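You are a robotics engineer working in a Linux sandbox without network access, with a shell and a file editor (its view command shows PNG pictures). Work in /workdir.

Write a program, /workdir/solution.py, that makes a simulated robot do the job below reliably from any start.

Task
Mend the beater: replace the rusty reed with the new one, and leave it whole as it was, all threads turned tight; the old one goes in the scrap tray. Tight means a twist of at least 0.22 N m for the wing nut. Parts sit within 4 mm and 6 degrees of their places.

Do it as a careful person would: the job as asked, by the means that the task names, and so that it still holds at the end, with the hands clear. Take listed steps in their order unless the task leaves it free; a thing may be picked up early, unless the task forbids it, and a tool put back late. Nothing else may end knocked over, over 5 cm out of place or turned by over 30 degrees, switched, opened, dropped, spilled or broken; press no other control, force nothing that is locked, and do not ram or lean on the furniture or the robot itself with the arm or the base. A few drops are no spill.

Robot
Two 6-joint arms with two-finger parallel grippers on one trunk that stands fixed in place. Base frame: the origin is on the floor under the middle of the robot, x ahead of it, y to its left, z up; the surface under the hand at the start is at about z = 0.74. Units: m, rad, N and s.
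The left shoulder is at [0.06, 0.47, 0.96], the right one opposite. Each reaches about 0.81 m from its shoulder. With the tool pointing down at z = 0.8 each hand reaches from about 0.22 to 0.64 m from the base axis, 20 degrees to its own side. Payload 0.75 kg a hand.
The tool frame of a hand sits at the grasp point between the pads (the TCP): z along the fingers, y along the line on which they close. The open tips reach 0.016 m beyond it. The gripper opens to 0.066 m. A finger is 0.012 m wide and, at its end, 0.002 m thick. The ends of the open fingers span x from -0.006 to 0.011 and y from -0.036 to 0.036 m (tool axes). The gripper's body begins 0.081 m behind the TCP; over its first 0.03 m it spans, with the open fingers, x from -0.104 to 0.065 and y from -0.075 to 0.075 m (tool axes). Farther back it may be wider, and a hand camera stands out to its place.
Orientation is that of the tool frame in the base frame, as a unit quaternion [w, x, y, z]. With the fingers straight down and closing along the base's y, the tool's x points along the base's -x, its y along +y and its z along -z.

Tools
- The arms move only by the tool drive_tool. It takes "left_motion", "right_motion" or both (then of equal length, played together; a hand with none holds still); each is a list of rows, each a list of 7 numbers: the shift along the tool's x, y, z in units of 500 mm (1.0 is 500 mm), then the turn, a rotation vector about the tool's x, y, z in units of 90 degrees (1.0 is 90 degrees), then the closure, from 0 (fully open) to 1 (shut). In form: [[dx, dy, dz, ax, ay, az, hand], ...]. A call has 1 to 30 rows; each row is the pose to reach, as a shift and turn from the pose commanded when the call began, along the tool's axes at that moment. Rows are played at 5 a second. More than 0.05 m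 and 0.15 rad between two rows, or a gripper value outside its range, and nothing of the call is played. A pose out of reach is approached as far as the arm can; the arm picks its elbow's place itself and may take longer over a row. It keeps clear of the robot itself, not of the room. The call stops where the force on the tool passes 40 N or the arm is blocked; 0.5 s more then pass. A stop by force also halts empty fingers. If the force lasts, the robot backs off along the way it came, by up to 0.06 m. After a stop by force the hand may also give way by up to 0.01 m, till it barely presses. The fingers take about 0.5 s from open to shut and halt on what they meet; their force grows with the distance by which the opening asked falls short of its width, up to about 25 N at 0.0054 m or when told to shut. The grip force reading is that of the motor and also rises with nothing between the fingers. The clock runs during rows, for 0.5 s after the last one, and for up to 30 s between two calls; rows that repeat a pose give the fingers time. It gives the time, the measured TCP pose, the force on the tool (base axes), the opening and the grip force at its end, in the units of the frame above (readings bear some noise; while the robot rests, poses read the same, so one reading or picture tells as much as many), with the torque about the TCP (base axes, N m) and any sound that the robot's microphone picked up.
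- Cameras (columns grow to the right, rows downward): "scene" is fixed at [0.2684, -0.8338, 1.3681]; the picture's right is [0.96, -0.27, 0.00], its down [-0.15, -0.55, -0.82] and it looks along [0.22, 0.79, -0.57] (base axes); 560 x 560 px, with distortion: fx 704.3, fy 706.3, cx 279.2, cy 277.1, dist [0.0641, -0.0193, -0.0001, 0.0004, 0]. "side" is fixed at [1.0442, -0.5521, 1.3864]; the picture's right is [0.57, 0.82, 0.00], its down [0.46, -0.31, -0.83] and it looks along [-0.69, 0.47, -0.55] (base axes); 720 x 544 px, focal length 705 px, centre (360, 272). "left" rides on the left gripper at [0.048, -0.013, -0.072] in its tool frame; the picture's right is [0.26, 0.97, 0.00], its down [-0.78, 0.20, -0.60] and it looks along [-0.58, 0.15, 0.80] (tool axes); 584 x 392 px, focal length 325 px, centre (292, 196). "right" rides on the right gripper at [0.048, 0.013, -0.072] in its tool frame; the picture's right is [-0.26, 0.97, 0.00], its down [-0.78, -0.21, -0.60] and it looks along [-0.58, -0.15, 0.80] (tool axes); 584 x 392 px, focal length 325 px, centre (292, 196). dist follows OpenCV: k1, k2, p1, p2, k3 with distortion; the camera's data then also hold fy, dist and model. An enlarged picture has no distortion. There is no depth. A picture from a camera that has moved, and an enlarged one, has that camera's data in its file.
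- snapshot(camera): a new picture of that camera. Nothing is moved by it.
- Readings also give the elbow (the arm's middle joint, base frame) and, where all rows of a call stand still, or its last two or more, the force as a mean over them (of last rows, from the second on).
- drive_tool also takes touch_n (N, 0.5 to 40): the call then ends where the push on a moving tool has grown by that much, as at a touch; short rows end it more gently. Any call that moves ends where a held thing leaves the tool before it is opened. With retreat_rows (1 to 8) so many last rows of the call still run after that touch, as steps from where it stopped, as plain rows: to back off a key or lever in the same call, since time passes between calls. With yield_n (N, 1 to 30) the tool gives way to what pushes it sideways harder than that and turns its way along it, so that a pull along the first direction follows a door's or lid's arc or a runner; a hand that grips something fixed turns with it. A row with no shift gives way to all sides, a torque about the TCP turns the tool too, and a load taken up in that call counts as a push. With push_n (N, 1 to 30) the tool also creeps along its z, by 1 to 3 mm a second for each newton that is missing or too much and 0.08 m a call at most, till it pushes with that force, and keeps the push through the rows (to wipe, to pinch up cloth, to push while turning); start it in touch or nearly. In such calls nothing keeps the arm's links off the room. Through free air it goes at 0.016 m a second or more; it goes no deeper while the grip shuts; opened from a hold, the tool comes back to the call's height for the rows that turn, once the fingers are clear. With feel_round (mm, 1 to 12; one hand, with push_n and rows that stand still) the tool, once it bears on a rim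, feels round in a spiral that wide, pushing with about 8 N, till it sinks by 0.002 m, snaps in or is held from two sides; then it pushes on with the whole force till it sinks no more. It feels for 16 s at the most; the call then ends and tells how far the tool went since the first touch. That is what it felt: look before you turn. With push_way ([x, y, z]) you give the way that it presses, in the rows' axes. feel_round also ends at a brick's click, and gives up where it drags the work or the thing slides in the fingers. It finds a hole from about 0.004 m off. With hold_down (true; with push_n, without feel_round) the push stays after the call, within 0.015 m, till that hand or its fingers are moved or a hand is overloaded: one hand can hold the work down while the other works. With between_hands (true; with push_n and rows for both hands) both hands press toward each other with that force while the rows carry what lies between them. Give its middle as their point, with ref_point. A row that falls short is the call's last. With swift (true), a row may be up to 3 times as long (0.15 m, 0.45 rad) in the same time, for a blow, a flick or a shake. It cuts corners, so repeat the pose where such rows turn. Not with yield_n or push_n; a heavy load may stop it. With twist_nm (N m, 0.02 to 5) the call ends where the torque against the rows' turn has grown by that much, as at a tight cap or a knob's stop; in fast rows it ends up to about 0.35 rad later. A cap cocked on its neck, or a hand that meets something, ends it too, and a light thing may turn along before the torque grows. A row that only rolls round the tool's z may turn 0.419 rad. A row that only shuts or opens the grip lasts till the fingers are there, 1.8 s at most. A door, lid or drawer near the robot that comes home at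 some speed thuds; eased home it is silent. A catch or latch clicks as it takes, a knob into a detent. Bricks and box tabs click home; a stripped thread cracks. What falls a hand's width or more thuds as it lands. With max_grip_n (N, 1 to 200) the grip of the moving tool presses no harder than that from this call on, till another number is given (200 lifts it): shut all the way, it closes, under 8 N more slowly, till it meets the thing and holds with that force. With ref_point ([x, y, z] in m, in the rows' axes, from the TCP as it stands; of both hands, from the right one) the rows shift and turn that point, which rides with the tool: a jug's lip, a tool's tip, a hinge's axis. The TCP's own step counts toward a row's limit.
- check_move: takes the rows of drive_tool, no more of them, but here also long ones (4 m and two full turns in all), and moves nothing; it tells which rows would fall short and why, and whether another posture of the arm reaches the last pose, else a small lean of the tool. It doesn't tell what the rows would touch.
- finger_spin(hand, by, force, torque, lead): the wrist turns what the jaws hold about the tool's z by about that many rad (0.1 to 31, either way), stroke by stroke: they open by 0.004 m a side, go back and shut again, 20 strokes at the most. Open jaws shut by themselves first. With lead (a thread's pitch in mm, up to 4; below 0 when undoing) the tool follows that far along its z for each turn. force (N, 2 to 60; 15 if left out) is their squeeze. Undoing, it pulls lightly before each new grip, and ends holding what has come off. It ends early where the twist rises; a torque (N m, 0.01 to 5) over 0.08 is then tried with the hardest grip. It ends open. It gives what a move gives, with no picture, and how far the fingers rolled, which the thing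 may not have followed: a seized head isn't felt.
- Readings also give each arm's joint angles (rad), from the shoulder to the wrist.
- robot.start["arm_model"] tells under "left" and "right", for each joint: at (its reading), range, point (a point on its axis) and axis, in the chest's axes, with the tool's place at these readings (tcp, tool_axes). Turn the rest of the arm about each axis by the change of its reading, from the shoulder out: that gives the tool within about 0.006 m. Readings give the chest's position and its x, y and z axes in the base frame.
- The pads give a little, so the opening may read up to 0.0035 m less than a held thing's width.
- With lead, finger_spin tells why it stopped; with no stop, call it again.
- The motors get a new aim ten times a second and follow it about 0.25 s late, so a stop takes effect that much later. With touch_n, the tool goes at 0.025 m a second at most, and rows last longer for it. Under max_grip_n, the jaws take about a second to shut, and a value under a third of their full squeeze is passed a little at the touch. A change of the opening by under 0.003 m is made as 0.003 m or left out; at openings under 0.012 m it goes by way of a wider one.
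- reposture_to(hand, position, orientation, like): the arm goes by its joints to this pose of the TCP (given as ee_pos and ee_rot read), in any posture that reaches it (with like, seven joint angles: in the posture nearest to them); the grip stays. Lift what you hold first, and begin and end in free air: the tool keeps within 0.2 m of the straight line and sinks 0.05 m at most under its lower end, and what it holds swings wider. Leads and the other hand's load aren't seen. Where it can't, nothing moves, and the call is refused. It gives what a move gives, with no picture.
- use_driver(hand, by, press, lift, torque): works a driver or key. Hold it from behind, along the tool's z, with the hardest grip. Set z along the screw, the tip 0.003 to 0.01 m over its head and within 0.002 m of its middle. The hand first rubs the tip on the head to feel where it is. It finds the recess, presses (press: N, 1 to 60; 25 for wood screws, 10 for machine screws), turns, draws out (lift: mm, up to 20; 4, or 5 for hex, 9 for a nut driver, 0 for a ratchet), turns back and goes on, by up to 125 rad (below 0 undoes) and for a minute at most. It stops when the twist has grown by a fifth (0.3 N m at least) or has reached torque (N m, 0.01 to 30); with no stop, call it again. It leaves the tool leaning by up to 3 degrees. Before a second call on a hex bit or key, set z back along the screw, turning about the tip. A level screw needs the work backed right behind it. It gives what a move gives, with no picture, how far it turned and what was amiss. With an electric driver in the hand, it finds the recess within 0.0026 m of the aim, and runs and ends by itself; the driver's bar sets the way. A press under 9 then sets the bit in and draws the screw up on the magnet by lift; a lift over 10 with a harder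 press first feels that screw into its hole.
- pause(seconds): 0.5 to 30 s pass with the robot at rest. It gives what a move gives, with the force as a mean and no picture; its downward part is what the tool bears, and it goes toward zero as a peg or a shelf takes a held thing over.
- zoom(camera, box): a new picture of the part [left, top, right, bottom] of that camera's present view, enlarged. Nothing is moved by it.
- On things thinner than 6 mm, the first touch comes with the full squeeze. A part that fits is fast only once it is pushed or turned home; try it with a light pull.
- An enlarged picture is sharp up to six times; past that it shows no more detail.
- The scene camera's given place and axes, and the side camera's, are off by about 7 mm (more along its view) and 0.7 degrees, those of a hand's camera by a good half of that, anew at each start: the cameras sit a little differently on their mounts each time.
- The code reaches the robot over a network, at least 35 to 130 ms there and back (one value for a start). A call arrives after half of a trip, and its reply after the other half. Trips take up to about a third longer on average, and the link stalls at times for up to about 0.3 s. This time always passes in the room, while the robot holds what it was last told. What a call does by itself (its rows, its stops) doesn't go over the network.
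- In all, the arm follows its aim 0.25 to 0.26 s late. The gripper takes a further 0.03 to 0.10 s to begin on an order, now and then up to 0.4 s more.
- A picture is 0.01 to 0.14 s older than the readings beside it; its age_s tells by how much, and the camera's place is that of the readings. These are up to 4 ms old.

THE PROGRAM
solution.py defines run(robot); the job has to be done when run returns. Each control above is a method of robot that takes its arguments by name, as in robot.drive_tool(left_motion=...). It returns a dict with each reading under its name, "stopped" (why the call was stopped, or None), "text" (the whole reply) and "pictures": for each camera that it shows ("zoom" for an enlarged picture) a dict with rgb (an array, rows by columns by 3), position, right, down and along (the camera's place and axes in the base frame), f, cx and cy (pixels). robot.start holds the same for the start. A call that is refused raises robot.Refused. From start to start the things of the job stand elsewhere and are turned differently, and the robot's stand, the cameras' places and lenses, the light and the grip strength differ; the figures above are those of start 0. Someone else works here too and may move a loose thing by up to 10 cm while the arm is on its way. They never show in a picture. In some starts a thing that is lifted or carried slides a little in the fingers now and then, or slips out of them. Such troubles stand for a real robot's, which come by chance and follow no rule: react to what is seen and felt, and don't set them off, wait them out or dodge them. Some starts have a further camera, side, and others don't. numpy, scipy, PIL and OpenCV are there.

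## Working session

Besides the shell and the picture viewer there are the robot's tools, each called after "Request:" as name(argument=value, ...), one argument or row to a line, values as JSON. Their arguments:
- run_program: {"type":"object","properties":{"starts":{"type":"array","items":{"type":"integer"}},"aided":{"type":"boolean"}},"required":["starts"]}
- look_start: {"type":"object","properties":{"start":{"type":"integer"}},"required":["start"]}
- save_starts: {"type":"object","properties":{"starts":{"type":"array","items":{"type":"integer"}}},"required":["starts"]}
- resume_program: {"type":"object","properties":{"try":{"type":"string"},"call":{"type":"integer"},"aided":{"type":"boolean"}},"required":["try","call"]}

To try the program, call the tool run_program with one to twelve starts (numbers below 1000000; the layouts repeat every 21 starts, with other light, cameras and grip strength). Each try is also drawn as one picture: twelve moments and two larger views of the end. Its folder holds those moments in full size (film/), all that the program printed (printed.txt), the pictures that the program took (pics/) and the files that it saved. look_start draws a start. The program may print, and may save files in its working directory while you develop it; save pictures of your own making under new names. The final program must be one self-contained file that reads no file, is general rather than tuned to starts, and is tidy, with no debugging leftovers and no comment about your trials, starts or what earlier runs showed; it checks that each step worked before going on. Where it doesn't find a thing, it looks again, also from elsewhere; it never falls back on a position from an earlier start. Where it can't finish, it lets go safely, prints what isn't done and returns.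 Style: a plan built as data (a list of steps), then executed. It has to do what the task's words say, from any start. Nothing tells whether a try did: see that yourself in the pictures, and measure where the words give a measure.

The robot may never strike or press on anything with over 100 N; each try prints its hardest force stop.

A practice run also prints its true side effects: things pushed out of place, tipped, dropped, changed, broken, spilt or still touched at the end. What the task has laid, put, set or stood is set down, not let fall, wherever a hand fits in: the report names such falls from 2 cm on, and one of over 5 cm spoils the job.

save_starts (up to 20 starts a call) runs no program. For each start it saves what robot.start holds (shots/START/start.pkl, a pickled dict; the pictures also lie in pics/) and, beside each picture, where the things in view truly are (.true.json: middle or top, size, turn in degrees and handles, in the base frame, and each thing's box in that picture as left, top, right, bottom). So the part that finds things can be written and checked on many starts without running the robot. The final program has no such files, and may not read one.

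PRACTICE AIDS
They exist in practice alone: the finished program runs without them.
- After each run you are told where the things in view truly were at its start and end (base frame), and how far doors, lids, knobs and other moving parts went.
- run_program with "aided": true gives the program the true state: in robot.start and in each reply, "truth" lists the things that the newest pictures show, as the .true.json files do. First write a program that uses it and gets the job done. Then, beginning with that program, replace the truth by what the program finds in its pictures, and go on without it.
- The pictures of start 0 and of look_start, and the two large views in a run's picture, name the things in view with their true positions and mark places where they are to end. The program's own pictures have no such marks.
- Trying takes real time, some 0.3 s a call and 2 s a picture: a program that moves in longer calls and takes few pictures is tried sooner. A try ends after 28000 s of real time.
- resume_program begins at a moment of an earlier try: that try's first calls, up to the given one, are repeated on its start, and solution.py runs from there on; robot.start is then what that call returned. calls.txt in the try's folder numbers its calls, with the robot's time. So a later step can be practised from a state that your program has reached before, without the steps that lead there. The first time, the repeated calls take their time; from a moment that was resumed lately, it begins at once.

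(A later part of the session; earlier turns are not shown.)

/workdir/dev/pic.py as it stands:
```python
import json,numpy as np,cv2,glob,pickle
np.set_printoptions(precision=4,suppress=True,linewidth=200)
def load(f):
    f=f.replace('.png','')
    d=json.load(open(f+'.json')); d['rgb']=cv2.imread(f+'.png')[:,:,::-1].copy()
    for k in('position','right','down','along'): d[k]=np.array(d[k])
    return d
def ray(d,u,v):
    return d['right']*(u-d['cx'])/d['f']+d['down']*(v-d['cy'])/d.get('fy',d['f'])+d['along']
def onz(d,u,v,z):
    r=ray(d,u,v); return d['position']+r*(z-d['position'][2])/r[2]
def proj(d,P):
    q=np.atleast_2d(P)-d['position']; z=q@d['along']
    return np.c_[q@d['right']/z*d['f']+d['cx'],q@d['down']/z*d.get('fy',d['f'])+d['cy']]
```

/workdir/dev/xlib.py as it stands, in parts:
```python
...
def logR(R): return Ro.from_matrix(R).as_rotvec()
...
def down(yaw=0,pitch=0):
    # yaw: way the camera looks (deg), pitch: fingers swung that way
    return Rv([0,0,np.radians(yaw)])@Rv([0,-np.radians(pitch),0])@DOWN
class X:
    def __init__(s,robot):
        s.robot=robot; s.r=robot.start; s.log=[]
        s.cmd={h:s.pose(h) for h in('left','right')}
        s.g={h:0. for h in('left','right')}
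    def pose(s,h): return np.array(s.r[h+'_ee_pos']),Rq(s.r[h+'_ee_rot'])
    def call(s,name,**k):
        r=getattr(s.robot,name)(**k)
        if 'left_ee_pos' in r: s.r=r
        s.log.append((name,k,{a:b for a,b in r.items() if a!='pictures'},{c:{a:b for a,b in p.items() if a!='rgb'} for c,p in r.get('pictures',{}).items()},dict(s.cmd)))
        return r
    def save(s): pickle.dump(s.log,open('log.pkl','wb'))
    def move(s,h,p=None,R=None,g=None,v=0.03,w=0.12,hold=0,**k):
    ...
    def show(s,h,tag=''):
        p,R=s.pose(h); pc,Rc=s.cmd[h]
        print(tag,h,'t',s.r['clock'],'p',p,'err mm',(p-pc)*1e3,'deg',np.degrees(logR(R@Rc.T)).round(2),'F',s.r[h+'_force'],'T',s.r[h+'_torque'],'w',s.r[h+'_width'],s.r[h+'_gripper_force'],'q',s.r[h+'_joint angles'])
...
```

```bash
mkdir -p /workdir/src; cd /workdir; cat > src/a_geom.py <<'E'
import itertools

import cv2
import numpy as np
from scipy.spatial import ConvexHull
from scipy.spatial.transform import Rotation

MM = 1e-3
DEG = np.pi / 180
X, Y, Z = np.eye(3)


class Trouble(Exception):
    """A step did not work."""


# ---------------------------------------------------------------- poses

def turn(vector):
    return Rotation.from_rotvec(vector).as_matrix()


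def turn_of(matrix):
    return Rotation.from_matrix(matrix[:3, :3]).as_rotvec()


def pose(place=(0, 0, 0), axes=None):
    result = np.eye(4)
    result[:3, 3] = place
    if axes is not None:
        result[:3, :3] = axes
    return result


def flat(x, y, z, yaw):
    return pose((x, y, z), turn(Z * yaw))


def inv(p):
    return pose(-p[:3, :3].T @ p[:3, 3], p[:3, :3].T)


def at(p, points):
    return np.asarray(points, float) @ p[:3, :3].T + p[:3, 3]


def nudged(p, step):
    """The pose shifted by step[:3] and turned about its own origin by step[3:] (base axes)."""
    return pose(p[:3, 3] + step[:3], turn(step[3:]) @ p[:3, :3])


def gap(a, b):
    """The step that takes pose a to pose b."""
    return np.r_[b[:3, 3] - a[:3, 3], turn_of(b[:3, :3] @ a[:3, :3].T)]


def raised(p, height):
    return pose(Z * height) @ p


def yaw_of(p):
    return np.arctan2(p[1, 0], p[0, 0])


def tilt_of(p):
    return np.arccos(np.clip(p[2, 2], -1, 1))


def wrapped(angle, period=2 * np.pi):
    return (angle + period / 2) % period - period / 2


def norm(v):
    return float(np.linalg.norm(v))


def unit(v):
    return v / np.maximum(np.linalg.norm(v, axis=-1, keepdims=True), 1e-12)
E
cat > src/b_shapes.py <<'E'


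# ---------------------------------------------------------------- shapes

class Part:
    """A convex piece: its bounding planes and its edges, each with the normals of its two faces."""

    def __init__(self, corners, colour, rounding=0.0, drawn=True):
        self.corners = np.asarray(corners, float) * MM
        self.colour, self.rounding = colour, rounding * MM
        hull = ConvexHull(self.corners)
        self.planes = np.unique(hull.equations.round(6), axis=0)
        edges = []
        for i, others in enumerate(hull.neighbors):
            for j in others:
                n1, n2 = hull.equations[i, :3], hull.equations[j, :3]
                if drawn and i < j and n1 @ n2 < 0.999:
                    a, b = set(hull.simplices[i]) & set(hull.simplices[j])
                    edges.append([self.corners[a], self.corners[b], n1, n2])
        self.edges = np.reshape(edges, (-1, 4, 3))


def box(xs, ys, zs, colour, **options):
    """A box from its spans in mm; a single number stands for plus and minus that much."""
    spans = [(-s, s) if np.isscalar(s) else s for s in (xs, ys, zs)]
    return Part(list(itertools.product(*spans)), colour, **options)


def rod(radius, y, zs, colour, **options):
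    angles = np.linspace(0, 2 * np.pi, 20, endpoint=False)
    return Part([(radius * np.cos(a), y + radius * np.sin(a), z) for a in angles for z in zs], colour, **options)


def bar(zs, colour):
    """One of a reed's two long bars, with its chamfers."""
    low, high = zs
    outline = [(6, low + 2), (6, high - 2), (4, high), (4, low)]
    return Part([(s * x, y, z) for x, z in outline for s in (-1, 1) for y in (-114, 114)], colour)


def reed_shape(colour):
    return [bar((0, 12), colour), bar((78, 90), colour), box(2, 112, (12, 78), "any", drawn=False)]


def wing(side):
    outline = [(6, 3), (12, 3), (20, 10), (20, 17), (17, 21), (12.5, 21), (6, 12)]
    return Part([(x, side * y, z) for y, z in outline for x in (-1.8, 1.8)], "metal")


# Each shape has its origin under its middle, y along its length and z up.
FRAME = [box(45, 150, (0, 16), "wood", rounding=1),
         box(17, 115, (16, 42), "wood", rounding=1),
         box(17, (115, 143), (16, 111), "wood", rounding=1),
         box(17, (-143, -115), (16, 111), "wood", rounding=1),
         rod(3, 129, (111, 147), "metal"), rod(3, -129, (111, 147), "metal")]
CAP = [box(17, 146, (0, 24), "wood", rounding=1)]
NUT = [rod(7.5, 0, (0, 11), "metal"), wing(1), wing(-1)]
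E
cat > src/c_vision.py <<'E'


# ---------------------------------------------------------------- seeing

class Body:
    """A thing or a camera: its pose, and how far (m, rad) that may be off along and about the base axes."""

    def __init__(self, shape=(), where=None, doubt=(0,) * 6):
        self.shape, self.pose = list(shape), where
        self.doubt = np.array(doubt, float)


def shifted(shape, where):
    """The shape's parts as they lie in the frame of a body that carries them at this pose."""
    parts = []
    for part in shape:
        parts.append(Part(at(where, part.corners) / MM, part.colour, part.rounding / MM, len(part.edges) > 0))
    return parts


def likeness(colour, rgb):
    """From 0 to 1: how well pixel values go with a colour's name."""
    r, g, b = np.moveaxis(np.log(np.asarray(rgb, np.float32) + 6), -1, 0)
    measure = {"wood": lambda: (r - g) / 0.12,
               "blue": lambda: (b - r - 0.2) / 0.3,
               "mat": lambda: np.minimum(g - r + 0.0, g - b + 0.04) / 0.1,
               "dark": lambda: (4.5 - np.maximum(np.maximum(r, g), b)) / 0.3,
               }.get(colour, lambda: np.ones_like(r))()
    return np.clip(measure, 0, 1)


class View:
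    """A picture, the camera that took it, and the parts (in the camera's frame) that stand in its way."""

    def __init__(self, picture, camera, screens=()):
        self.camera, self.screens = camera, list(screens)
        self.focal = np.array([picture["f"], picture.get("fy", picture["f"])], float)
        self.centre = np.array([picture["cx"], picture["cy"]], float)
        rgb = np.ascontiguousarray(picture["rgb"])
        if np.any(picture.get("dist", 0)):
            lens = np.array([[self.focal[0], 0, self.centre[0]], [0, self.focal[1], self.centre[1]], [0, 0, 1]])
            rgb = cv2.undistort(rgb, lens, np.asarray(picture["dist"], float))
        self.centre -= 0.5
        self.rgb = rgb.astype(np.float32)
        self.size = np.array(rgb.shape[1::-1])

    def pixels(self, points):
        local = at(inv(self.camera.pose), points)
        return local[..., :2] / np.maximum(local[..., 2:], 1e-3) * self.focal + self.centre

    def ray(self, pixels):
        flat_way = (np.asarray(pixels, float) - self.centre) / self.focal
        return np.concatenate([flat_way, np.ones_like(flat_way[..., :1])], -1) @ self.camera.pose[:3, :3].T

    def on_level(self, pixels, z):
        way, eye = self.ray(pixels), self.camera.pose[:3, 3]
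        return eye + way * ((z - eye[2]) / way[..., 2:])

    def inside(self, pixels, margin=3):
        return np.all((pixels > margin) & (pixels < self.size - 1 - margin), axis=-1)

    def read(self, pixels, image=None):
        grid = pixels.reshape(len(pixels), -1, 2).astype(np.float32)
        image = self.rgb if image is None else image
        values = cv2.remap(image, grid, None, cv2.INTER_LINEAR, borderMode=cv2.BORDER_REPLICATE)
        return values.reshape(pixels.shape[:-1] + image.shape[2:])


def blocked(eye, points, shape, where, swell=0.0):
    """Which of the sight lines from the eye to the points pass through the shape."""
    eye, points = at(inv(where), eye), at(inv(where), points)
    hit = np.zeros(len(points), bool)
    for part in shape:
        start = part.planes[:, :3] @ eye + part.planes[:, 3] - swell
        rate = (points - eye) @ part.planes[:, :3].T
        rate[np.abs(rate) < 1e-9] = 1e-9
        share = -start / rate
        enter = np.where(rate < 0, share, 0).max(axis=1).clip(0)
        leave = np.where(rate > 0, share, 1).min(axis=1).clip(None, 1)
        hit |= enter < leave
    return hit


class Marks:
    """Points on the edges of a body that a view should show."""

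    def __init__(self, view, body, bodies, spacing=5):
        self.view, self.body = view, body
        eye = view.camera.pose[:3, 3]
        own_eye = at(inv(body.pose), eye)
        found = []
        for index, part in enumerate(body.shape):
            a, b, n1, n2 = np.moveaxis(part.edges, 1, 0)
            front1, front2 = (np.sum(unit(own_eye - a) * n, axis=1) for n in (n1, n2))
            outline = (front1 > 0) != (front2 > 0)
            crease = (np.minimum(front1, front2) > 0.12) & (np.sum(n1 * n2, axis=1) < 0.5)
            for i in np.flatnonzero(outline | crease):
                along, out = unit(b[i] - a[i]), unit(n1[i] + n2[i])
                reach = norm(own_eye - a[i] - along * np.clip((own_eye - a[i]) @ along, 0, norm(b[i] - a[i])))
                count = int(np.clip(norm(b[i] - a[i]) * view.focal[0] / max(reach, 0.08) / spacing, 1, 150))
                points = a[i] + np.outer((np.arange(count) + 0.5) / count, b[i] - a[i])
                side = unit(np.cross(along, own_eye - a[i]))
                side *= 1 if side @ out > 0 else -1
                points = points + part.rounding * ((side if outline[i] else out) - n1[i] - n2[i])
                found.append(np.c_[points, np.tile(np.r_[along, side, out, outline[i], index], (count, 1))])
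        rows = np.concatenate(found) if found else np.zeros((0, 14))
        points = at(body.pose, rows[:, :3])
        rows = rows[view.inside(view.pixels(points), 4) & (at(inv(view.camera.pose), points)[:, 2] > 0.02)]
        points = at(body.pose, rows[:, :3])
        probes = at(body.pose, rows[:, :3] + rows[:, 9:12] * 1.0 * MM)
        hidden = blocked(eye, points, view.screens, view.camera.pose, 1.5 * MM)
        for other in bodies:
            hidden |= blocked(eye, probes, other.shape, other.pose, -0.1 * MM)
        rows = rows[~hidden]
        self.points, self.along, self.side = rows[:, :3], rows[:, 3:6], rows[:, 6:9]
        self.outline = rows[:, 12] > 0
        self.colours = np.array([body.shape[int(i)].colour for i in rows[:, 13]])
        self.count = len(rows)

    def lay(self):
        """Their pixels, with unit steps along the edge and outward across it."""
        here, ahead, out = (self.view.pixels(at(self.body.pose, self.points + step * 1e-4))
                            for step in (0, self.along, self.side))
        tangent = unit(ahead - here)
        normal = tangent[:, ::-1] * (1, -1)
        return here, tangent, normal * np.sign(np.sum(normal * (out - here), axis=1))[:, None]

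    def match(self, reach):
        """Look for each point's edge in the picture, up to so many pixels across it."""
        here, tangent, self.normal = self.lay()
        steps = np.arange(-reach - 4, reach + 4.1, 0.5)
        grid = (here[:, None, None] + self.normal[:, None, None] * steps[:, None, None]
                + tangent[:, None, None] * np.array([-2, -0.7, 0.7, 2])[:, None])
        profile = self.view.read(grid).mean(axis=2)
        smooth = cv2.GaussianBlur(profile, (5, 1), 1.0)
        slope = np.linalg.norm(smooth[:, 9:-7] - smooth[:, 7:-9], axis=2)
        inner, outer = profile[:, 3:-13], profile[:, 13:-3]
        strength = np.linalg.norm(np.log(inner + 12) - np.log(outer + 12), axis=2)
        worth = np.minimum(slope / 8, 1) * (0.3 + np.tanh(strength / 0.4)) * (1 + slope / 200)
        for colour in set(self.colours):
            mine = self.colours == colour
            worth[mine] *= 0.05 + 0.95 * likeness(colour, inner[mine])
            if colour in ("wood", "blue"):
                worth[mine & self.outline] *= 1 - 0.5 * likeness(colour, outer[mine & self.outline])
        peak = (slope[:, 1:-1] >= slope[:, :-2]) & (slope[:, 1:-1] > slope[:, 2:])
        worth = worth[:, 1:-1] * peak
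        best = np.argmax(worth * np.exp(-0.5 * (steps[9:-9] / (0.8 * reach)) ** 2), axis=1)
        row = np.arange(self.count)
        low, top, high = (slope[row, best + k] for k in range(3))
        offset = steps[9:-9][best] + 0.25 * np.clip((low - high) / np.minimum(low - 2 * top + high, -1e-6), -1, 1)
        self.target = here + self.normal * offset[:, None]
        self.weight = np.clip(worth[row, best] - 0.1, 0, 1) * np.where(self.outline, 1, 0.5)

    def misfit(self):
        """Pixels by which the points miss their edges, and how that changes with a shift of each point."""
        camera = self.view.camera.pose
        points = at(self.body.pose, self.points)
        local = at(inv(camera), points)
        miss = np.sum((self.view.pixels(points) - self.target) * self.normal, axis=1)
        across = self.normal * self.view.focal / local[:, 2:]
        rate = np.c_[across, -np.sum(across * local[:, :2], axis=1) / local[:, 2]] @ camera[:3, :3].T
        return points, miss, rate


def fit(views, bodies, reaches=(10, 6, 4, 3, 2.5), others=(), priors=None):
    """Move bodies and cameras, within their doubt, till the bodies' edges lie on the pictures' edges.

    Gives the marks of the last round."""
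    free = [b for b in dict.fromkeys([*bodies, *(v.camera for v in views)]) if b.doubt.any()]
    first = {b: (priors or {}).get(b, b.pose).copy() for b in free}
    stiffness = np.concatenate([1 / np.maximum(b.doubt, 1e-7) ** 2 for b in free]) if free else None
    marks = []
    for reach in reaches:
        marks = [Marks(view, body, [*bodies, *others]) for view in views for body in bodies]
        marks = [m for m in marks if m.count]
        for m in marks:
            m.match(reach)
        for _ in range(4 if free else 0):
            hessian = np.diag(stiffness)
            pull = stiffness * np.concatenate([gap(b.pose, first[b]) for b in free])
            for m in marks:
                points, miss, rate = m.misfit()
                jacobian = np.zeros((m.count, 6 * len(free)))
                for mover, sign in ((m.body, 1), (m.view.camera, -1)):
                    if mover in first:
                        k = 6 * free.index(mover)
                        jacobian[:, k:k + 6] = sign * np.c_[rate, np.cross(points - mover.pose[:3, 3], rate)]
                weight = 0.5 * m.weight / (1 + (miss / (0.3 * reach)) ** 2) ** 2
                hessian += jacobian.T @ (jacobian * weight[:, None])
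                pull -= jacobian.T @ (miss * weight)
            for body, step in zip(free, np.linalg.solve(hessian, pull).reshape(-1, 6)):
                body.pose = nudged(body.pose, step)
    if free:
        for body, spread in zip(free, np.sqrt(np.diag(np.linalg.inv(hessian))).reshape(-1, 6)):
            body.spread = spread
    return marks


def support(marks, body=None, view=None):
    """How many outline points found their edge, and what share of all that is."""
    good = total = 0
    for m in marks:
        if body in (None, m.body) and view in (None, m.view):
            good += np.sum((np.abs(m.misfit()[1]) < 1.2) & (m.weight > 0.15) & m.outline)
            total += np.sum(m.outline)
    return int(good), good / max(total, 1)
E
cat > dev/draw.py <<'E'
def draw(view,marks,scale=1):
    im=cv2.resize(view.rgb.clip(0,255).astype(np.uint8),None,fx=scale,fy=scale,interpolation=cv2.INTER_CUBIC)
    for m in marks:
        if m.view is not view: continue
        here=m.lay()[0]; miss=m.misfit()[1]
        for p,e,w,o in zip(here,miss,m.weight,m.outline):
            c=(0,255,0) if (abs(e)<1.2 and w>0.1) else (255,0,255)
            if not o and c==(0,255,0): c=(0,255,255)
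            q=((p+0.5)*scale-0.5).round().astype(int)
            cv2.rectangle(im,tuple(q),tuple(q+(1 if scale>1 else 0)),c,-1)
    return im
def campose(p): return pose(p['position'],Rotation.from_matrix(np.c_[p['right'],p['down'],p['along']]).as_matrix())
def sheet(ims,cols,f,maxw=1800):
    w=max(i.shape[1] for i in ims);h=max(i.shape[0] for i in ims)
    M=np.zeros((h*((len(ims)+cols-1)//cols),w*cols,3),np.uint8)
    for k,i in enumerate(ims): M[k//cols*h:k//cols*h+i.shape[0],k%cols*w:k%cols*w+i.shape[1]]=i
    if M.shape[1]>maxw: M=cv2.resize(M,(maxw,int(M.shape[0]*maxw/M.shape[1])),interpolation=cv2.INTER_AREA)
    cv2.imwrite(f,M[:,:,::-1])
E
cat > dev/env.py <<'E'
import glob,sys
sys.path.insert(0,'/workdir/dev')
from pic import load
import pickle,json,time
for f in sorted(glob.glob('/workdir/src/*.py')): exec(compile(open(f).read(),f,'exec'))
exec(open('/workdir/dev/draw.py').read())
np.set_printoptions(precision=2,suppress=True,linewidth=200)
E
cat > /tmp/t.py <<'E'
exec(open('/workdir/dev/env.py').read())
P='/workdir/runs/003_start0/pics/'
B=Body(FRAME+shifted(CAP,pose((0,0,.111)))+shifted(NUT,pose((0,.129,.135)))+shifted(NUT,pose((0,-.129,.135))),flat(.51,-.155,.74,0))
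ims=[]
for ns in ((4,3,5),(7,6,8)):
    ps=[load(P+'%03d_zoom'%n) for n in ns]
    cam=Body((),campose(ps[0]),[.01]*3+[.02]*3)
    vs=[View(p,cam) for p in ps]
    t=time.time()
    fit(vs[:1],[B],(40,30,20,10,5))
    m=fit(vs,[B],(12,8,5,3)); print(gap(campose(ps[0]),cam.pose)*1e3,support(m),time.time()-t)
    ims+=[draw(v,m) for v in vs]
sheet([ims[i] for i in (0,1,3,4)],2,'/tmp/a.png')
E
python3 /tmp/t.py
```

```text
[  1.4    5.6    4.33 -14.11  15.77  -5.79] (1245, np.float64(0.7747355320472931)) 0.6485216617584229
[  3.79   7.6   18.07 -12.57 -15.06   3.08] (955, np.float64(0.5805471124620061)) 0.6253588199615479
```

View /tmp/a.png

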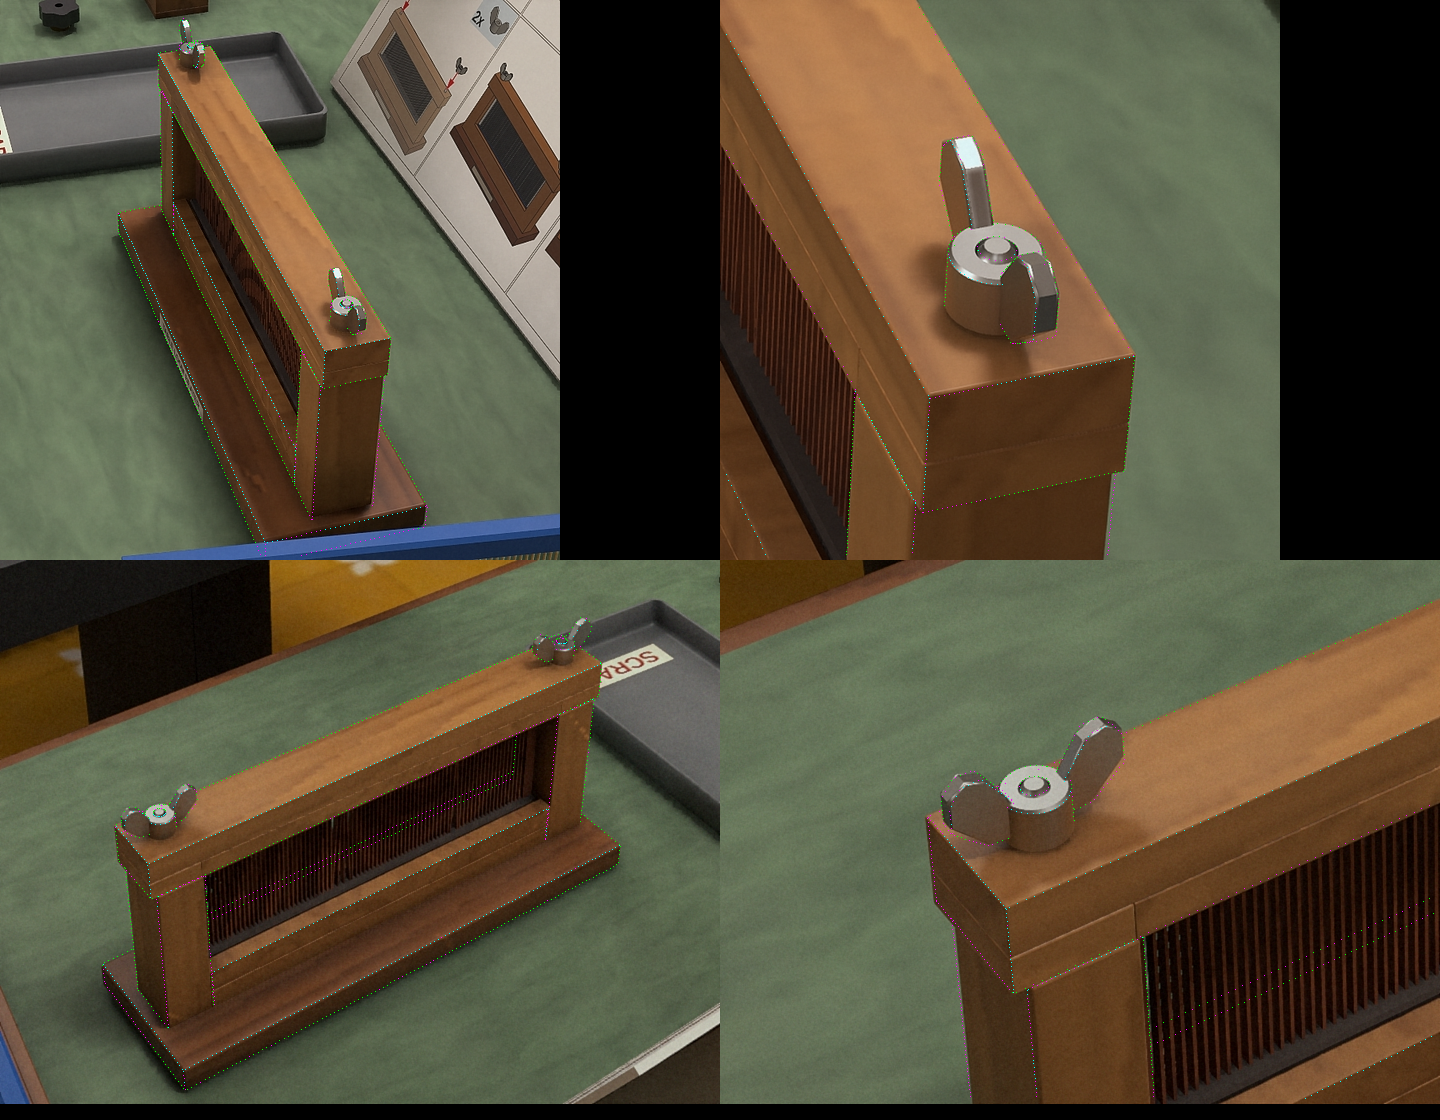

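```bash
cd /workdir; cat > src/d_kin.py <<'E'


# ---------------------------------------------------------------- the arms' geometry

UPPER_ARM, FOREARM, HAND_LENGTH = np.array([0.0595, 0, 0.3]), 0.3, 0.2
JOINT_AXES = (Z, Y, Y, Z, Y, Z)
JOINT_RANGE = np.array([(-3.05, 3.05), (-1.81, 1.22), (0.2, 3.1), (-3.05, 3.05), (-1.83, 2.19), (-3.05, 3.05)])


def links(shoulder, q):
    """The frames after each of the six joints, and the tool's."""
    frames, here = [], pose(shoulder)
    for angle, axis, reach in zip(q, JOINT_AXES, (0 * Z, 0 * Z, UPPER_ARM, FOREARM * Z, 0 * Z, 0 * Z)):
        here = here @ pose(reach, turn(axis * angle))
        frames.append(here)
    return frames + [here @ pose(HAND_LENGTH * Z)]


def forward(shoulder, q):
    return links(shoulder, q)[-1]


def backward(shoulder, tool):
    """Joint angles for a tool pose, elbow up; None where it is out of reach."""
    wrist = tool[:3, 3] - HAND_LENGTH * tool[:3, 2] - shoulder
    out, upper = np.hypot(*wrist[:2]), norm(UPPER_ARM)
    cosine = (wrist @ wrist - upper ** 2 - FOREARM ** 2) / (2 * upper * FOREARM)
    if abs(cosine) > 1:
        return None
    bend, kink = np.arccos(cosine), np.arctan2(UPPER_ARM[0], UPPER_ARM[2])
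    lean = np.arctan2(out, wrist[2]) - np.arctan2(FOREARM * np.sin(bend), upper + FOREARM * cosine)
    q = [np.arctan2(wrist[1], wrist[0]), lean - kink, bend + kink]
    rest = (turn(Z * q[0]) @ turn(Y * (q[1] + q[2]))).T @ tool[:3, :3]
    return np.r_[q, np.arctan2(rest[1, 2], rest[0, 2]), np.arccos(np.clip(rest[2, 2], -1, 1)),
                 np.arctan2(rest[2, 1], -rest[2, 0])]


def read_pose(reply, side):
    w, x, y, z = reply[side + "_ee_rot"]
    return pose(reply[side + "_ee_pos"], Rotation.from_quat([x, y, z, w]).as_matrix())
E
cat > /tmp/t.py <<'E'
exec(open('/workdir/dev/env.py').read())
L=pickle.load(open('/workdir/runs/004_start18/log.pkl','rb'))
S=np.array([.06,-.47,.96]); prev=None
for n,k,r,p,c in L[:75]:
    if n!='drive_tool': continue
    T=read_pose(r,'right'); q=backward(S,T); qc=backward(S,pose(*c['right'])); qr=np.array(r['right_joint angles'])[[0,1,3,4,5,6]]
    if prev is not None: print('dq',((qc-prev)*1e3).round(0),'q-qc',((q-qc)*1e3).round(1),'qr-q',((qr-q)*1e3).round(1))
    prev=qc
E
python3 /tmp/t.py | awk 'NR<16 || NR%2==0'
```

```text
dq [0. 0. 0. 0. 0. 0.] q-qc [-0.2  0.2 -0.9 -0.   0.7 -0.2] qr-q [ 0.9 -0.5  0.6 -0.  -0.3 -1.1]
dq [0. 0. 0. 0. 0. 0.] q-qc [-0.2  0.2 -0.9 -0.   0.7 -0.2] qr-q [ 0.9  1.5  0.6 -0.  -0.3 -1.1]
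dq [0. 0. 0. 0. 0. 0.] q-qc [-0.2  0.2 -0.9 -0.   0.7 -0.2] qr-q [ 0.9  1.5  0.6 -0.  -0.3 -1.1]
dq [0. 0. 0. 0. 0. 0.] q-qc [ 0.3  1.  -2.  -1.3  2.5  0.3] qr-q [ 0.4  0.7  1.6  1.2 -2.1 -1.6]
dq [0. 0. 0. 0. 0. 0.] q-qc [ 0.3  1.  -2.  -1.3  2.5  0.3] qr-q [ 0.4  0.7  1.6  1.2 -2.1 -1.6]
dq [  10.  288. -282.   -0.  -21.   12.] q-qc [ 3.9 -2.9  3.  -2.2  5.9  2. ] qr-q [ 0.6 -1.5  3.   0.2 -3.1 -1.5]
dq [-125.   53.   83.    0. -135. -125.] q-qc [ 0.9 -2.6 -4.2 -4.2 -0.4  3.5] qr-q [ 0.1 -0.4 -0.5  1.2  0.5 -2.5]
dq [   0.    0.    0.    0.    0. -785.] q-qc [ 0.4 -0.8 -1.4  0.   2.2  6.3] qr-q [ 0.6  1.8 -0.3  0.   1.9 -1.8]
dq [   0.    0.    0.    0.    0. -785.] q-qc [ 0.4  0.3 -3.1  0.   2.9  6.1] qr-q [-1.4  0.7  0.4  0.  -0.7 -1.3]
dq [   0.    0.    0.    0.    0. -785.] q-qc [-0.3  0.5 -2.8  1.9  3.1  2.5] qr-q [-0.7  0.5  0.1 -1.9 -1.   0.7]
dq [   0.    0.    0.    0.    0. -768.] q-qc [-0.3  1.2 -4.   1.4  4.2  4. ] qr-q [-0.7 -0.2  1.3 -1.4 -2.1  1.1]
dq [   0.   23.   64.    0.  -87. 1553.] q-qc [  0.1  -4.6 -13.6   2.2  10.2  -3.3] qr-q [ 1.  -0.5  1.7 -2.2 -0.9  1.1]
dq [  0. -23. -64.   0.  87.   0.] q-qc [-0.5 18.8  8.8  1.4  0.4 -3.6] qr-q [-0.5 -0.9  0.4 -1.4 -2.2  1.4]
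dq [ 134.  377. -666.    0.  289.  134.] q-qc [ 5.3  0.7  0.1 -1.3  5.4  2.3] qr-q [-0.1 -3.2  6.1 -0.7 -4.6 -2.3]
dq [ 224. -417.  842. -347. -557. 1922.] q-qc [ -0.1  23.9 -11.3  -1.7   4.1  -2.2] qr-q [ 0.8  0.4  1.8 -0.3 -1.2 -1.8]
dq [ -266.    50.  -225.   347.   307. -1963.] q-qc [ 2.3 -3.6  8.2 -1.7 -0.5  5.3] qr-q [-0.   0.1  1.2 -0.3 -0.1 -1.3]
dq [-3.  5. -8.  0.  3. -3.] q-qc [ 2.5 -4.7  7.7  0.1 -1.   3.9] qr-q [-1.1  0.2  1.2 -2.1  0.9 -0.7]
dq [-3.  5. -9.  0.  3. -3.] q-qc [ 1.8 -0.6  3.7  0.1 -1.1  4.6] qr-q [ 0.8  2.  -0.8 -0.1  1.3 -0.3]
dq [-3.  5. -9.  0.  3. -3.] q-qc [ 3.  -0.6  1.7 -1.8  3.   6. ] qr-q [-1.4 -0.5  0.5  1.8  0.3 -0.7]
dq [ 3. -5.  9.  0. -3.  3.] q-qc [ -3.7   9.2 -11.3  -1.7   8.2  -0.7] qr-q [-0.8  0.1  0.2  1.7  0.   0. ]
dq [ 3. -5.  8.  0. -3.  3.] q-qc [-5.  19.  -9.7 -1.   6.7 -2.1] qr-q [-0.5  0.5  0.6  1.   0.2 -1.7]
dq [ 3. -5.  8.  0. -3.  3.] q-qc [-5.9 22.8 -8.6  1.4  5.8 -3.2] qr-q [ 0.1 -0.2  1.  -1.4  0.6 -0.7]
dq [ 3. -5.  8.  0. -3.  3.] q-qc [-4.2 20.6 -6.5 -0.6  4.  -1.3] qr-q [-0.7  1.9 -0.3  0.6  1.7 -1.9]
dq [ 3.  6. -9.  0.  4.  3.] q-qc [-3.6 15.7  2.5 -0.5 -0.2 -0.7] qr-q [-0.1  0.9 -0.9  0.5  1.3 -1.2]
dq [  3.   6. -10.   0.   4.   3.] q-qc [-4.3  5.7  5.4 -0.8  3.  -1.3] qr-q [ 0.3 -0.8  3.3  0.8 -2.3 -0.9]
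dq [  3.   6. -10.   0.   4.   3.] q-qc [-3.3 -2.7  2.   0.2  2.6 -0.5] qr-q [-0.9  0.8  1.2 -0.2  1.4  0.1]
dq [-3. -6. 10.  0. -4. -3.] q-qc [-2.4  4.3 -9.9  0.2  7.5  0.4] qr-q [ 0.2  0.8 -0.9 -0.2 -0.5  1.2]
dq [-3. -6. 10.  0. -4. -3.] q-qc [  2.6  16.3 -18.4   0.8  10.2   5.3] qr-q [ 0.4  0.7  1.2 -0.8 -0.4  1.5]
dq [-3. -6.  9.  0. -4. -3.] q-qc [  2.9  25.2 -17.1  -0.4  10.1   5.7] qr-q [ 0.4  1.4 -0.2  0.4  2.1 -0.7]
dq [-3. -6.  9.  0. -4. -3.] q-qc [ 2.5 21.8 -8.3 -0.5  4.6  5.4] qr-q [-0.9  0.2  0.3  0.5  1.8 -1. ]
dq [-3. -6.  9.  0. -3. -3.] q-qc [  2.5  23.3 -13.3  -0.6   8.1   5.4] qr-q [-1.5 -0.1  1.1  0.6  0.3 -2.6]
dq [ 0. -1. -5.  0.  6.  0.] q-qc [ 2.3 23.5 -3.6 -0.1  4.3  5.1] qr-q [-1.3 -0.1  1.5  0.1 -3.  -2.3]
dq [ 0. -1. -5.  0.  6.  0.] q-qc [ 2.  19.3  7.9  0.  -1.1  4.9] qr-q [-1.   1.  -1.7 -0.   1.1 -2.1]
dq [ 0. -1. -5.  0.  6.  0.] q-qc [ 1.6 21.8  2.1 -0.   2.1  4.4] qr-q [-0.6  0.3  0.5  0.  -0.5 -1.6]
dq [ 0.  1.  5.  0. -6.  0.] q-qc [ 1.2 17.5 -6.5  1.1  3.   3.9] qr-q [-0.2  0.8 -1.3 -1.1  2.  -1.1]
dq [ 0.  1.  5.  0. -6.  0.] q-qc [  1.9  17.  -16.8   0.8   9.8   3.2] qr-q [-0.9 -0.7  1.6 -0.8 -1.5 -0.4]
dq [ 0.  1.  5.  0. -6. -0.] q-qc [ 1.4 13.3 -7.7  0.8  4.4  2.7] qr-q [-0.5  1.   0.5 -0.8  1.   0. ]
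```

```bash
cd /workdir; cat > dev/e2.py <<'E'
def sync(x,h,p,R):
    q=Ro.from_matrix(R).as_quat()
    r=x.call('reposture_to',hand=h,position=[float(a) for a in p],orientation=[float(a) for a in(q[3],q[0],q[1],q[2])])
    x.cmd[h]=(np.array(p,float),R); x.log[-1]=x.log[-1][:4]+(dict(x.cmd),)
    return r
def jrows(x,h,qs):
    S=SH[h]; p0,R0=x.cmd[h]; rows=[]
    for q in qs:
        T=forward(S,q); rows.append([float(a) for a in(*(R0.T@(T[:3,3]-p0)/0.5),*(logR(R0.T@T[:3,:3])/(np.pi/2)),x.g[h])])
    x.cmd[h]=(T[:3,3],T[:3,:3])
    return x.call('drive_tool',**{h+'_motion':rows})
SH={'left':np.array([.06,.47,.96]),'right':np.array([.06,-.47,.96])}
def run(robot):
    x=X_(robot); B=np.array([t for t in robot.start['truth'] if t['name']=='loom beater'][0]['centre']); rng=np.random.default_rng(1)
    try:
        r=sync(x,'left',[0.28,0.33,1.05],down(0)); print(r['text'])
        sync(x,'right',[0.28,-0.33,1.05],down(0))
        for h,sg in(('right',-1),('left',1)):
            n=0
            while n<24:
                yaw=rng.uniform(-50,200)*-sg; pit=rng.choice([0,0,0,rng.uniform(-35,35)])
                R=down(yaw,pit); tgt=B+[0,rng.uniform(0,0.13)*sg,0.03]
                way=R@np.array([-0.25,0,1.]); dist=rng.uniform(0.16,0.28)
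                cam=tgt-way/np.linalg.norm(way)*dist; p=cam-R@[0.048,0,-0.072]
                q=backward(SH[h],pose(p,R))
                if q is None or p[2]<0.945 or q[2]<0.6 or abs(q[5])>2.9 or p[0]>B[0]+0.06 or p[0]<0.27 or cam[0]>B[0]+0.08: continue
                if p[1]*sg<B[1]*sg-0.02: continue
                n+=1
                q0=backward(SH[h],pose(*x.cmd[h]))
                k=int(np.ceil(max(np.abs(q-q0).max()/0.08,np.linalg.norm(p-x.cmd[h][0])/0.025)))
                qs=[q0+(q-q0)*i/k for i in range(1,k+1)]
                for i in range(0,k,15): jrows(x,h,qs[i:i+15])
                x.move(h,hold=1)
                x.call('snapshot',camera=h)
                if n%6==0:
                    for s in(1,-1):
                        jrows(x,h,[q+s*np.array([.03,-.04,.04,.05,.05,.05])]*2+[q]*2); x.call('snapshot',camera=h)
                if n%8==0:
                    for j in range(6):
                        d=np.zeros(6); d[j]=0.01 if j in(1,2) else 0.005
                        for m in(1,2,3,4,3,2,1,0,-1,-2,-1,0): jrows(x,h,[q-d*m*(1 if j<3 else -1)])
            x.move(h,x.cmd[h][0]+[0,0,0.05]); sync(x,h,[0.28,0.33*sg,1.05],down(0))
        # fingers seen from the other hand
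        sync(x,'left',[0.30,0.07,1.08],down(-90,50))
        for yaw in(0,90,180):
          for g in(0,0.8):
            x.move('right',[0.30,-0.07,1.07],down(yaw),g=g,hold=3); x.call('snapshot',camera='left')
    finally: x.save()
E
(cat src/a_geom.py src/d_kin.py; sed 's/^class X:/class X_:/' dev/xlib.py; cat dev/e2.py) > solution.py
```

```text
(no output)
```

Request:
run_program(
  starts=[18,6],
  aided=true,
)

```text
start 18: the program ran to its end; ended at 672 s after 662 calls; force stops 0; side effects: none; picture: runs/005_start18/film.png
truly, at the start (base frame, m): new reed middle [0.367, -0.22, 0.795], turned 2.0 degrees; reed cap middle [0.41, -0.005, 0.863], turned -90.0 degrees; wing nut middle [0.41, 0.124, 0.885], turned -90.0 degrees; wing nut middle [0.41, -0.134, 0.885], turned -90.0 degrees; rusty reed middle [0.41, -0.005, 0.815], turned -90.0 degrees; scrap top [0.428, 0.286, 0.744], turned -89.0 degrees; reed block middle [0.367, -0.22, 0.754], turned -88.0 degrees; loom beater middle [0.41, -0.005, 0.813], turned -90.0 degrees; scrap tray middle [0.428, 0.286, 0.752], turned -89.0 degrees; wick pin middle [0.491, 0.441, 0.811], turned -90.0 degrees; beater leaflet middle [0.644, -0.021, 0.873], turned -96.0 degrees; star knob middle [0.39, 0.43, 0.75], turned -90.0 degrees; wick pin middle [0.491, 0.489, 0.811], turned -90.0 degrees
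truly, at the end (base frame, m): new reed middle [0.367, -0.22, 0.795], turned 2.0 degrees; reed cap middle [0.41, -0.005, 0.863], turned -90.0 degrees; wing nut middle [0.41, 0.124, 0.885], turned -90.0 degrees; wing nut middle [0.41, -0.134, 0.885], turned -90.0 degrees; rusty reed middle [0.41, -0.005, 0.815], turned -90.0 degrees; scrap top [0.428, 0.286, 0.744], turned -89.0 degrees; loom beater middle [0.41, -0.005, 0.813], turned -90.0 degrees; reed block middle [0.367, -0.22, 0.754], turned -88.0 degrees; scrap tray middle [0.428, 0.286, 0.752], turned -89.0 degrees; beater leaflet middle [0.644, -0.021, 0.873], turned -96.0 degrees
clock: 1.5
left_ee_pos: [0.2805, 0.3292, 1.0462]
left_ee_rot: [-0.009, -0.001, 1.0, 0.006]
left_force: [4.3, -3.2, 2.9]
left_torque: [0.16, 0.2, 0.04]
left_width: 0.0659
left_gripper_force: 0.0
left_joint angles: [0.569, -0.305, 0.0, 1.937, 0.0, 1.532, 0.569]
left_elbow: [0.0322, 0.4881, 1.2641]
right_ee_pos: [0.3119, -0.1657, 1.0417]
right_ee_rot: [-0.005, -0.001, 1.0, -0.006]
right_force: [-1.7, -2.4, -1.3]
right_torque: [0.19, -0.04, 0.01]
right_width: 0.0659
right_gripper_force: 0.0
right_joint angles: [0.88, 0.131, 0.0, 1.468, 0.0, 1.56, 0.876]
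right_elbow: [0.1231, -0.3939, 1.2501]
chest position: [-0.0, 0.0, 0.9601]
chest axes: [[1.0, 0.0, 0.0], [0.0, 1.0, 0.0], [0.0, 0.0, 1.0]]

start 6: the program ran to its end; ended at 714 s after 665 calls; force stops 0; side effects: none; picture: runs/005_start6/film.png
truly, at the start (base frame, m): new reed middle [0.47, -0.188, 0.795], turned -10.0 degrees; reed cap middle [0.41, 0.045, 0.863], turned -90.0 degrees; wing nut middle [0.41, 0.174, 0.885], turned -90.0 degrees; wing nut middle [0.41, -0.084, 0.885], turned -90.0 degrees; rusty reed middle [0.41, 0.045, 0.815], turned -90.0 degrees; scrap top [0.425, 0.321, 0.744], turned -101.0 degrees; loom beater middle [0.41, 0.045, 0.813], turned -90.0 degrees; reed block middle [0.47, -0.188, 0.754], turned -100.0 degrees; scrap tray middle [0.425, 0.321, 0.752], turned -101.0 degrees; beater leaflet middle [0.72, -0.021, 0.873], turned -87.0 degrees; wick pin middle [0.491, 0.491, 0.811], turned -90.0 degrees
truly, at the end (base frame, m): new reed middle [0.47, -0.188, 0.795], turned -10.0 degrees; reed cap middle [0.41, 0.045, 0.863], turned -90.0 degrees; wing nut middle [0.41, 0.174, 0.885], turned -90.0 degrees; wing nut middle [0.41, -0.084, 0.885], turned -90.0 degrees; rusty reed middle [0.41, 0.045, 0.815], turned -90.0 degrees; scrap top [0.425, 0.321, 0.744], turned -101.0 degrees; loom beater middle [0.41, 0.045, 0.813], turned -90.0 degrees; reed block middle [0.47, -0.188, 0.754], turned -100.0 degrees; scrap tray middle [0.425, 0.321, 0.752], turned -101.0 degrees
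clock: 1.6
left_ee_pos: [0.2805, 0.3297, 1.0463]
left_ee_rot: [-0.008, 0.001, 1.0, 0.005]
left_force: [4.8, -3.7, 2.1]
left_torque: [0.18, 0.18, -0.02]
left_width: 0.066
left_gripper_force: 0.1
left_joint angles: [0.567, -0.307, 0.0, 1.939, 0.002, 1.531, 0.564]
left_elbow: [0.0312, 0.4879, 1.264]
right_ee_pos: [0.3335, -0.1142, 1.016]
right_ee_rot: [-0.005, -0.003, 1.0, -0.007]
right_force: [-1.5, -1.2, 0.1]
right_torque: [0.05, -0.09, 0.02]
right_width: 0.066
right_gripper_force: 0.0
right_joint angles: [0.916, 0.326, 0.0, 1.276, 0.0, 1.557, 0.911]
right_elbow: [0.1529, -0.3489, 1.2252]
chest position: [0.0001, 0.0, 0.96]
chest axes: [[1.0, 0.0, 0.0], [0.0, 1.0, 0.0], [0.0, 0.0, 1.0]]
```

```bash
cd /workdir; cat > /tmp/t.py <<'E'
exec(open('/workdir/dev/env.py').read())
import matplotlib; matplotlib.use('Agg'); import matplotlib.pyplot as plt
E
python3 /tmp/t.py; cat > /tmp/t.py <<'E'
exec(open('/workdir/dev/env.py').read())
L=pickle.load(open('/workdir/runs/005_start18/log.pkl','rb'))
SH={'left':np.array([.06,.47,.96]),'right':np.array([.06,-.47,.96])}
prev=None;cnt=0
for i,(n,k,r,p,c) in enumerate(L):
    if n!='drive_tool' or 'right_motion' not in k: continue
    S=SH['right'];T=read_pose(r,'right'); q=backward(S,T); qc=backward(S,pose(*c['right']))
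    if prev is not None and cnt<112 and (cnt<66): print(i,len(k['right_motion']),'dq',((qc-prev)*1e3).round(0),'q-qc',((q-qc)*1e3).round(0),qc[1:3])
    prev=qc;cnt+=1
E
python3 /tmp/t.py | tr -s ' '; ls runs/005_start18/pics/*.png | tail -7
```

```text
3 2 dq [0. 0. 0. 0. 0. 0.] q-qc [-4. 4. 22. 2. -7. -3.] [0.48 1.21]
5 6 dq [ 91. 204. -443. 0. 239. 478.] q-qc [-1. 5. 19. 1. -1. -3.] [0.68 0.77]
6 2 dq [0. 0. 0. 0. 0. 0.] q-qc [-1. 2. 24. 2. -5. -3.] [0.68 0.77]
8 15 dq [ -285. -306. 464. 307. -243. -1133.] q-qc [ 6. 31. 2. -7. 2. 9.] [0.38 1.23]
9 1 dq [-19. -20. 31. 20. -16. -76.] q-qc [ 6. 29. 4. -11. 2. 7.] [0.36 1.26]
10 2 dq [0. 0. 0. 0. 0. 0.] q-qc [ 4. 26. 8. -9. -2. 5.] [0.36 1.26]
12 6 dq [ 83. 300. -454. 22. 201. -118.] q-qc [-1. 4. 23. -5. -9. 3.] [0.66 0.81]
13 2 dq [0. 0. 0. 0. 0. 0.] q-qc [-1. 5. 20. -5. -8. 4.] [0.66 0.81]
15 15 dq [ 88. -101. 108. -181. 14. 1184.] q-qc [-4. 35. 1. 3. 3. -2.] [0.56 0.92]
16 14 dq [ 82. -94. 101. -169. 13. 1105.] q-qc [-5. 34. -3. 1. 0. -9.] [0.46 1.02]
17 2 dq [0. 0. 0. 0. 0. 0.] q-qc [-4. 33. -1. 1. -0. -8.] [0.46 1.02]
19 15 dq [ -16. 23. -7. -0. -16. -1178.] q-qc [ 5. 10. 9. -3. 4. 3.] [0.49 1.01]
20 15 dq [ -16. 23. -7. 0. -16. -1178.] q-qc [ 3. 10. 4. -2. 3. 3.] [0.51 1. ]
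21 11 dq [ -12. 17. -5. -0. -12. -864.] q-qc [ 7. 7. 10. -1. -1. 9.] [0.53 1. ]
22 2 dq [0. 0. 0. 0. 0. 0.] q-qc [ 6. 7. 10. -2. -2. 4.] [0.53 1. ]
24 4 dq [0. 0. 0. 0. 0. 0.] q-qc [-1. 5. 17. 3. -2. 1.] [0.53 1. ]
26 4 dq [0. 0. 0. 0. 0. 0.] q-qc [ 3. 36. 6. -3. -10. -3.] [0.53 1. ]
28 7 dq [ 101. 203. -222. 0. 19. 509.] q-qc [ 0. 4. 21. -2. -4. -3.] [0.73 0.78]
29 2 dq [0. 0. 0. 0. 0. 0.] q-qc [ 0. 5. 20. -2. -3. -4.] [0.73 0.78]
31 15 dq [ -29. -94. 150. -0. -56. 1174.] q-qc [ 5. 41. -6. -3. 5. -0.] [0.64 0.93]
32 7 dq [-13. -44. 70. -0. -26. 548.] q-qc [ 6. 35. 3. -2. -2. -3.] [0.59 1. ]
33 2 dq [0. 0. 0. 0. 0. 0.] q-qc [ 6. 37. 2. -0. 2. -5.] [0.59 1. ]
35 1 dq [-5. 0. -0. -0. 0. 0.] q-qc [ 6. 28. 14. -2. -7. 3.] [0.59 1. ]
36 1 dq [-5. 0. 0. 0. 0. 0.] q-qc [ 3. 26. 18. -0. -9. 2.] [0.59 1. ]
37 1 dq [-5. -0. 0. 0. -0. 0.] q-qc [ 2. 28. 13. -1. -3. -2.] [0.59 1. ]
38 1 dq [-5. 0. -0. 0. 0. -0.] q-qc [ 3. 27. 15. -1. -3. -2.] [0.59 1. ]
39 1 dq [ 5. -0. 0. -0. -0. 0.] q-qc [-3. 27. 13. -1. -2. 0.] [0.59 1. ]
40 1 dq [ 5. 0. -0. -0. 0. -0.] q-qc [-3. 27. 13. -2. -3. 1.] [0.59 1. ]
41 1 dq [ 5. 0. 0. -0. 0. -0.] q-qc [-3. 26. 15. -2. -4. 2.] [0.59 1. ]
42 1 dq [ 5. -0. 0. 0. -0. 0.] q-qc [-1. 26. 13. -2. -3. 3.] [0.59 1. ]
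43 1 dq [ 5. -0. 0. -0. -0. -0.] q-qc [-0. 26. 12. -1. -2. 2.] [0.59 1. ]
44 1 dq [ 5. 0. -0. 0. 0. 0.] q-qc [-0. 25. 13. -1. -2. 6.] [0.59 1. ]
45 1 dq [-5. -0. 0. -0. -0. -0.] q-qc [ 5. 24. 15. -2. -4. 5.] [0.59 1. ]
46 1 dq [-5. 0. -0. 0. 0. 0.] q-qc [ 6. 24. 14. -2. -3. 1.] [0.59 1. ]
47 1 dq [ 0. -10. -0. 0. 0. 0.] q-qc [ 5. 35. 11. -1. 2. 3.] [0.58 1. ]
48 1 dq [ 0. -10. 0. -0. -0. 0.] q-qc [ 1. 44. 2. 1. 8. -3.] [0.57 1. ]
49 1 dq [ 0. -10. -0. 0. 0. 0.] q-qc [ 1. 37. 3. -1. 5. -3.] [0.56 1. ]
50 1 dq [ 0. -10. 0. -0. -0. -0.] q-qc [ 1. 40. 3. -2. 4. -3.] [0.55 1. ]
51 1 dq [ 0. 10. -0. 0. 0. 0.] q-qc [ 2. 29. 5. -3. -0. -2.] [0.56 1. ]
52 1 dq [ 0. 10. 0. -0. -0. -0.] q-qc [ 1. 18. 6. -2. -3. -3.] [0.57 1. ]
53 1 dq [ 0. 10. -0. 0. 0. -0.] q-qc [ 1. 10. 4. -0. 7. -1.] [0.58 1. ]
54 1 dq [-0. 10. 0. -0. -0. 0.] q-qc [ 2. 12. 3. -1. 7. -3.] [0.59 1. ]
55 1 dq [-0. 10. 0. 0. 0. -0.] q-qc [ 2. 8. 6. -1. 2. -3.] [0.6 1. ]
56 1 dq [ 0. 10. 0. 0. -0. 0.] q-qc [ 2. 0. 9. -1. -3. -3.] [0.61 1. ]
57 1 dq [ -0. -10. -0. -0. 0. -0.] q-qc [ 2. 10. 12. -2. -3. -2.] [0.6 1. ]
58 1 dq [ 0. -10. 0. -0. -0. 0.] q-qc [ 1. 22. 7. -0. 6. -3.] [0.59 1. ]
59 1 dq [ 0. 0. -10. -0. 0. 0.] q-qc [ 1. 22. 10. -1. 3. -3.] [0.59 0.99]
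60 1 dq [ 0. 0. -10. -0. -0. -0.] q-qc [ 1. 22. 15. -1. 3. -3.] [0.59 0.98]
61 1 dq [ 0. 0. -10. -0. 0. 0.] q-qc [ 2. 22. 14. -2. 5. -1.] [0.59 0.97]
62 1 dq [ -0. -0. -10. 0. -0. -0.] q-qc [ 1. 21. 24. -2. -5. -3.] [0.59 0.96]
63 1 dq [ 0. 0. 10. -0. 0. 0.] q-qc [ 1. 24. 9. -2. -2. -3.] [0.59 0.97]
64 1 dq [ 0. -0. 10. 0. -0. -0.] q-qc [ 1. 22. 3. -2. 2. -3.] [0.59 0.98]
65 1 dq [ 0. 0. 10. 0. 0. 0.] q-qc [ 1. 21. 4. -2. -2. -3.] [0.59 0.99]
66 1 dq [ 0. 0. 10. 0. -0. -0.] q-qc [ 2. 19. 9. -3. -8. -2.] [0.59 1. ]
67 1 dq [ 0. 0. 10. -0. 0. 0.] q-qc [ 2. 20. 1. -2. -3. -2.] [0.59 1.01]
68 1 dq [-0. 0. 10. 0. 0. -0.] q-qc [ 1. 21. -8. -2. 2. -3.] [0.59 1.02]
69 1 dq [ 0. 0. -10. -0. 0. 0.] q-qc [ 1. 22. 0. -4. 5. -3.] [0.59 1.01]
70 1 dq [ -0. 0. -10. 0. -0. -0.] q-qc [ 1. 23. 9. -4. 6. -3.] [0.59 1. ]
71 1 dq [ 0. 0. 0. 5. 0. -0.] q-qc [ 1. 22. 10. -5. 4. -1.] [0.59 1. ]
72 1 dq [ 0. 0. 0. 5. 0. -0.] q-qc [ 1. 21. 12. -5. -2. -3.] [0.59 1. ]
73 1 dq [0. 0. 0. 5. 0. 0.] q-qc [ 1. 21. 11. -10. -1. -3.] [0.59 1. ]
74 1 dq [0. 0. 0. 5. 0. 0.] q-qc [ 1. 21. 11. -1. -2. -2.] [0.59 1. ]
75 1 dq [ 0. 0. 0. -5. 0. 0.] q-qc [ 1. 22. 8. 5. 1. -4.] [0.59 1. ]
76 1 dq [ 0. 0. 0. -5. 0. 0.] q-qc [ 1. 21. 9. 2. 1. -4.] [0.59 1. ]
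77 1 dq [ 0. 0. 0. -5. 0. 0.] q-qc [ 0. 20. 11. 6. 2. -5.] [0.59 1. ]
runs/005_start18/pics/623_left.png
runs/005_start18/pics/702_left.png
runs/005_start18/pics/704_left.png
runs/005_start18/pics/706_left.png
runs/005_start18/pics/708_left.png
runs/005_start18/pics/710_left.png
runs/005_start18/pics/712_left.pngTraceback (most recent call last):
  File "/tmp/t.py", line 2, in <module>
    import matplotlib; matplotlib.use('Agg'); import matplotlib.pyplot as plt
    ^^^^^^^^^^^^^^^^^
ModuleNotFoundError: No module named 'matplotlib'
```

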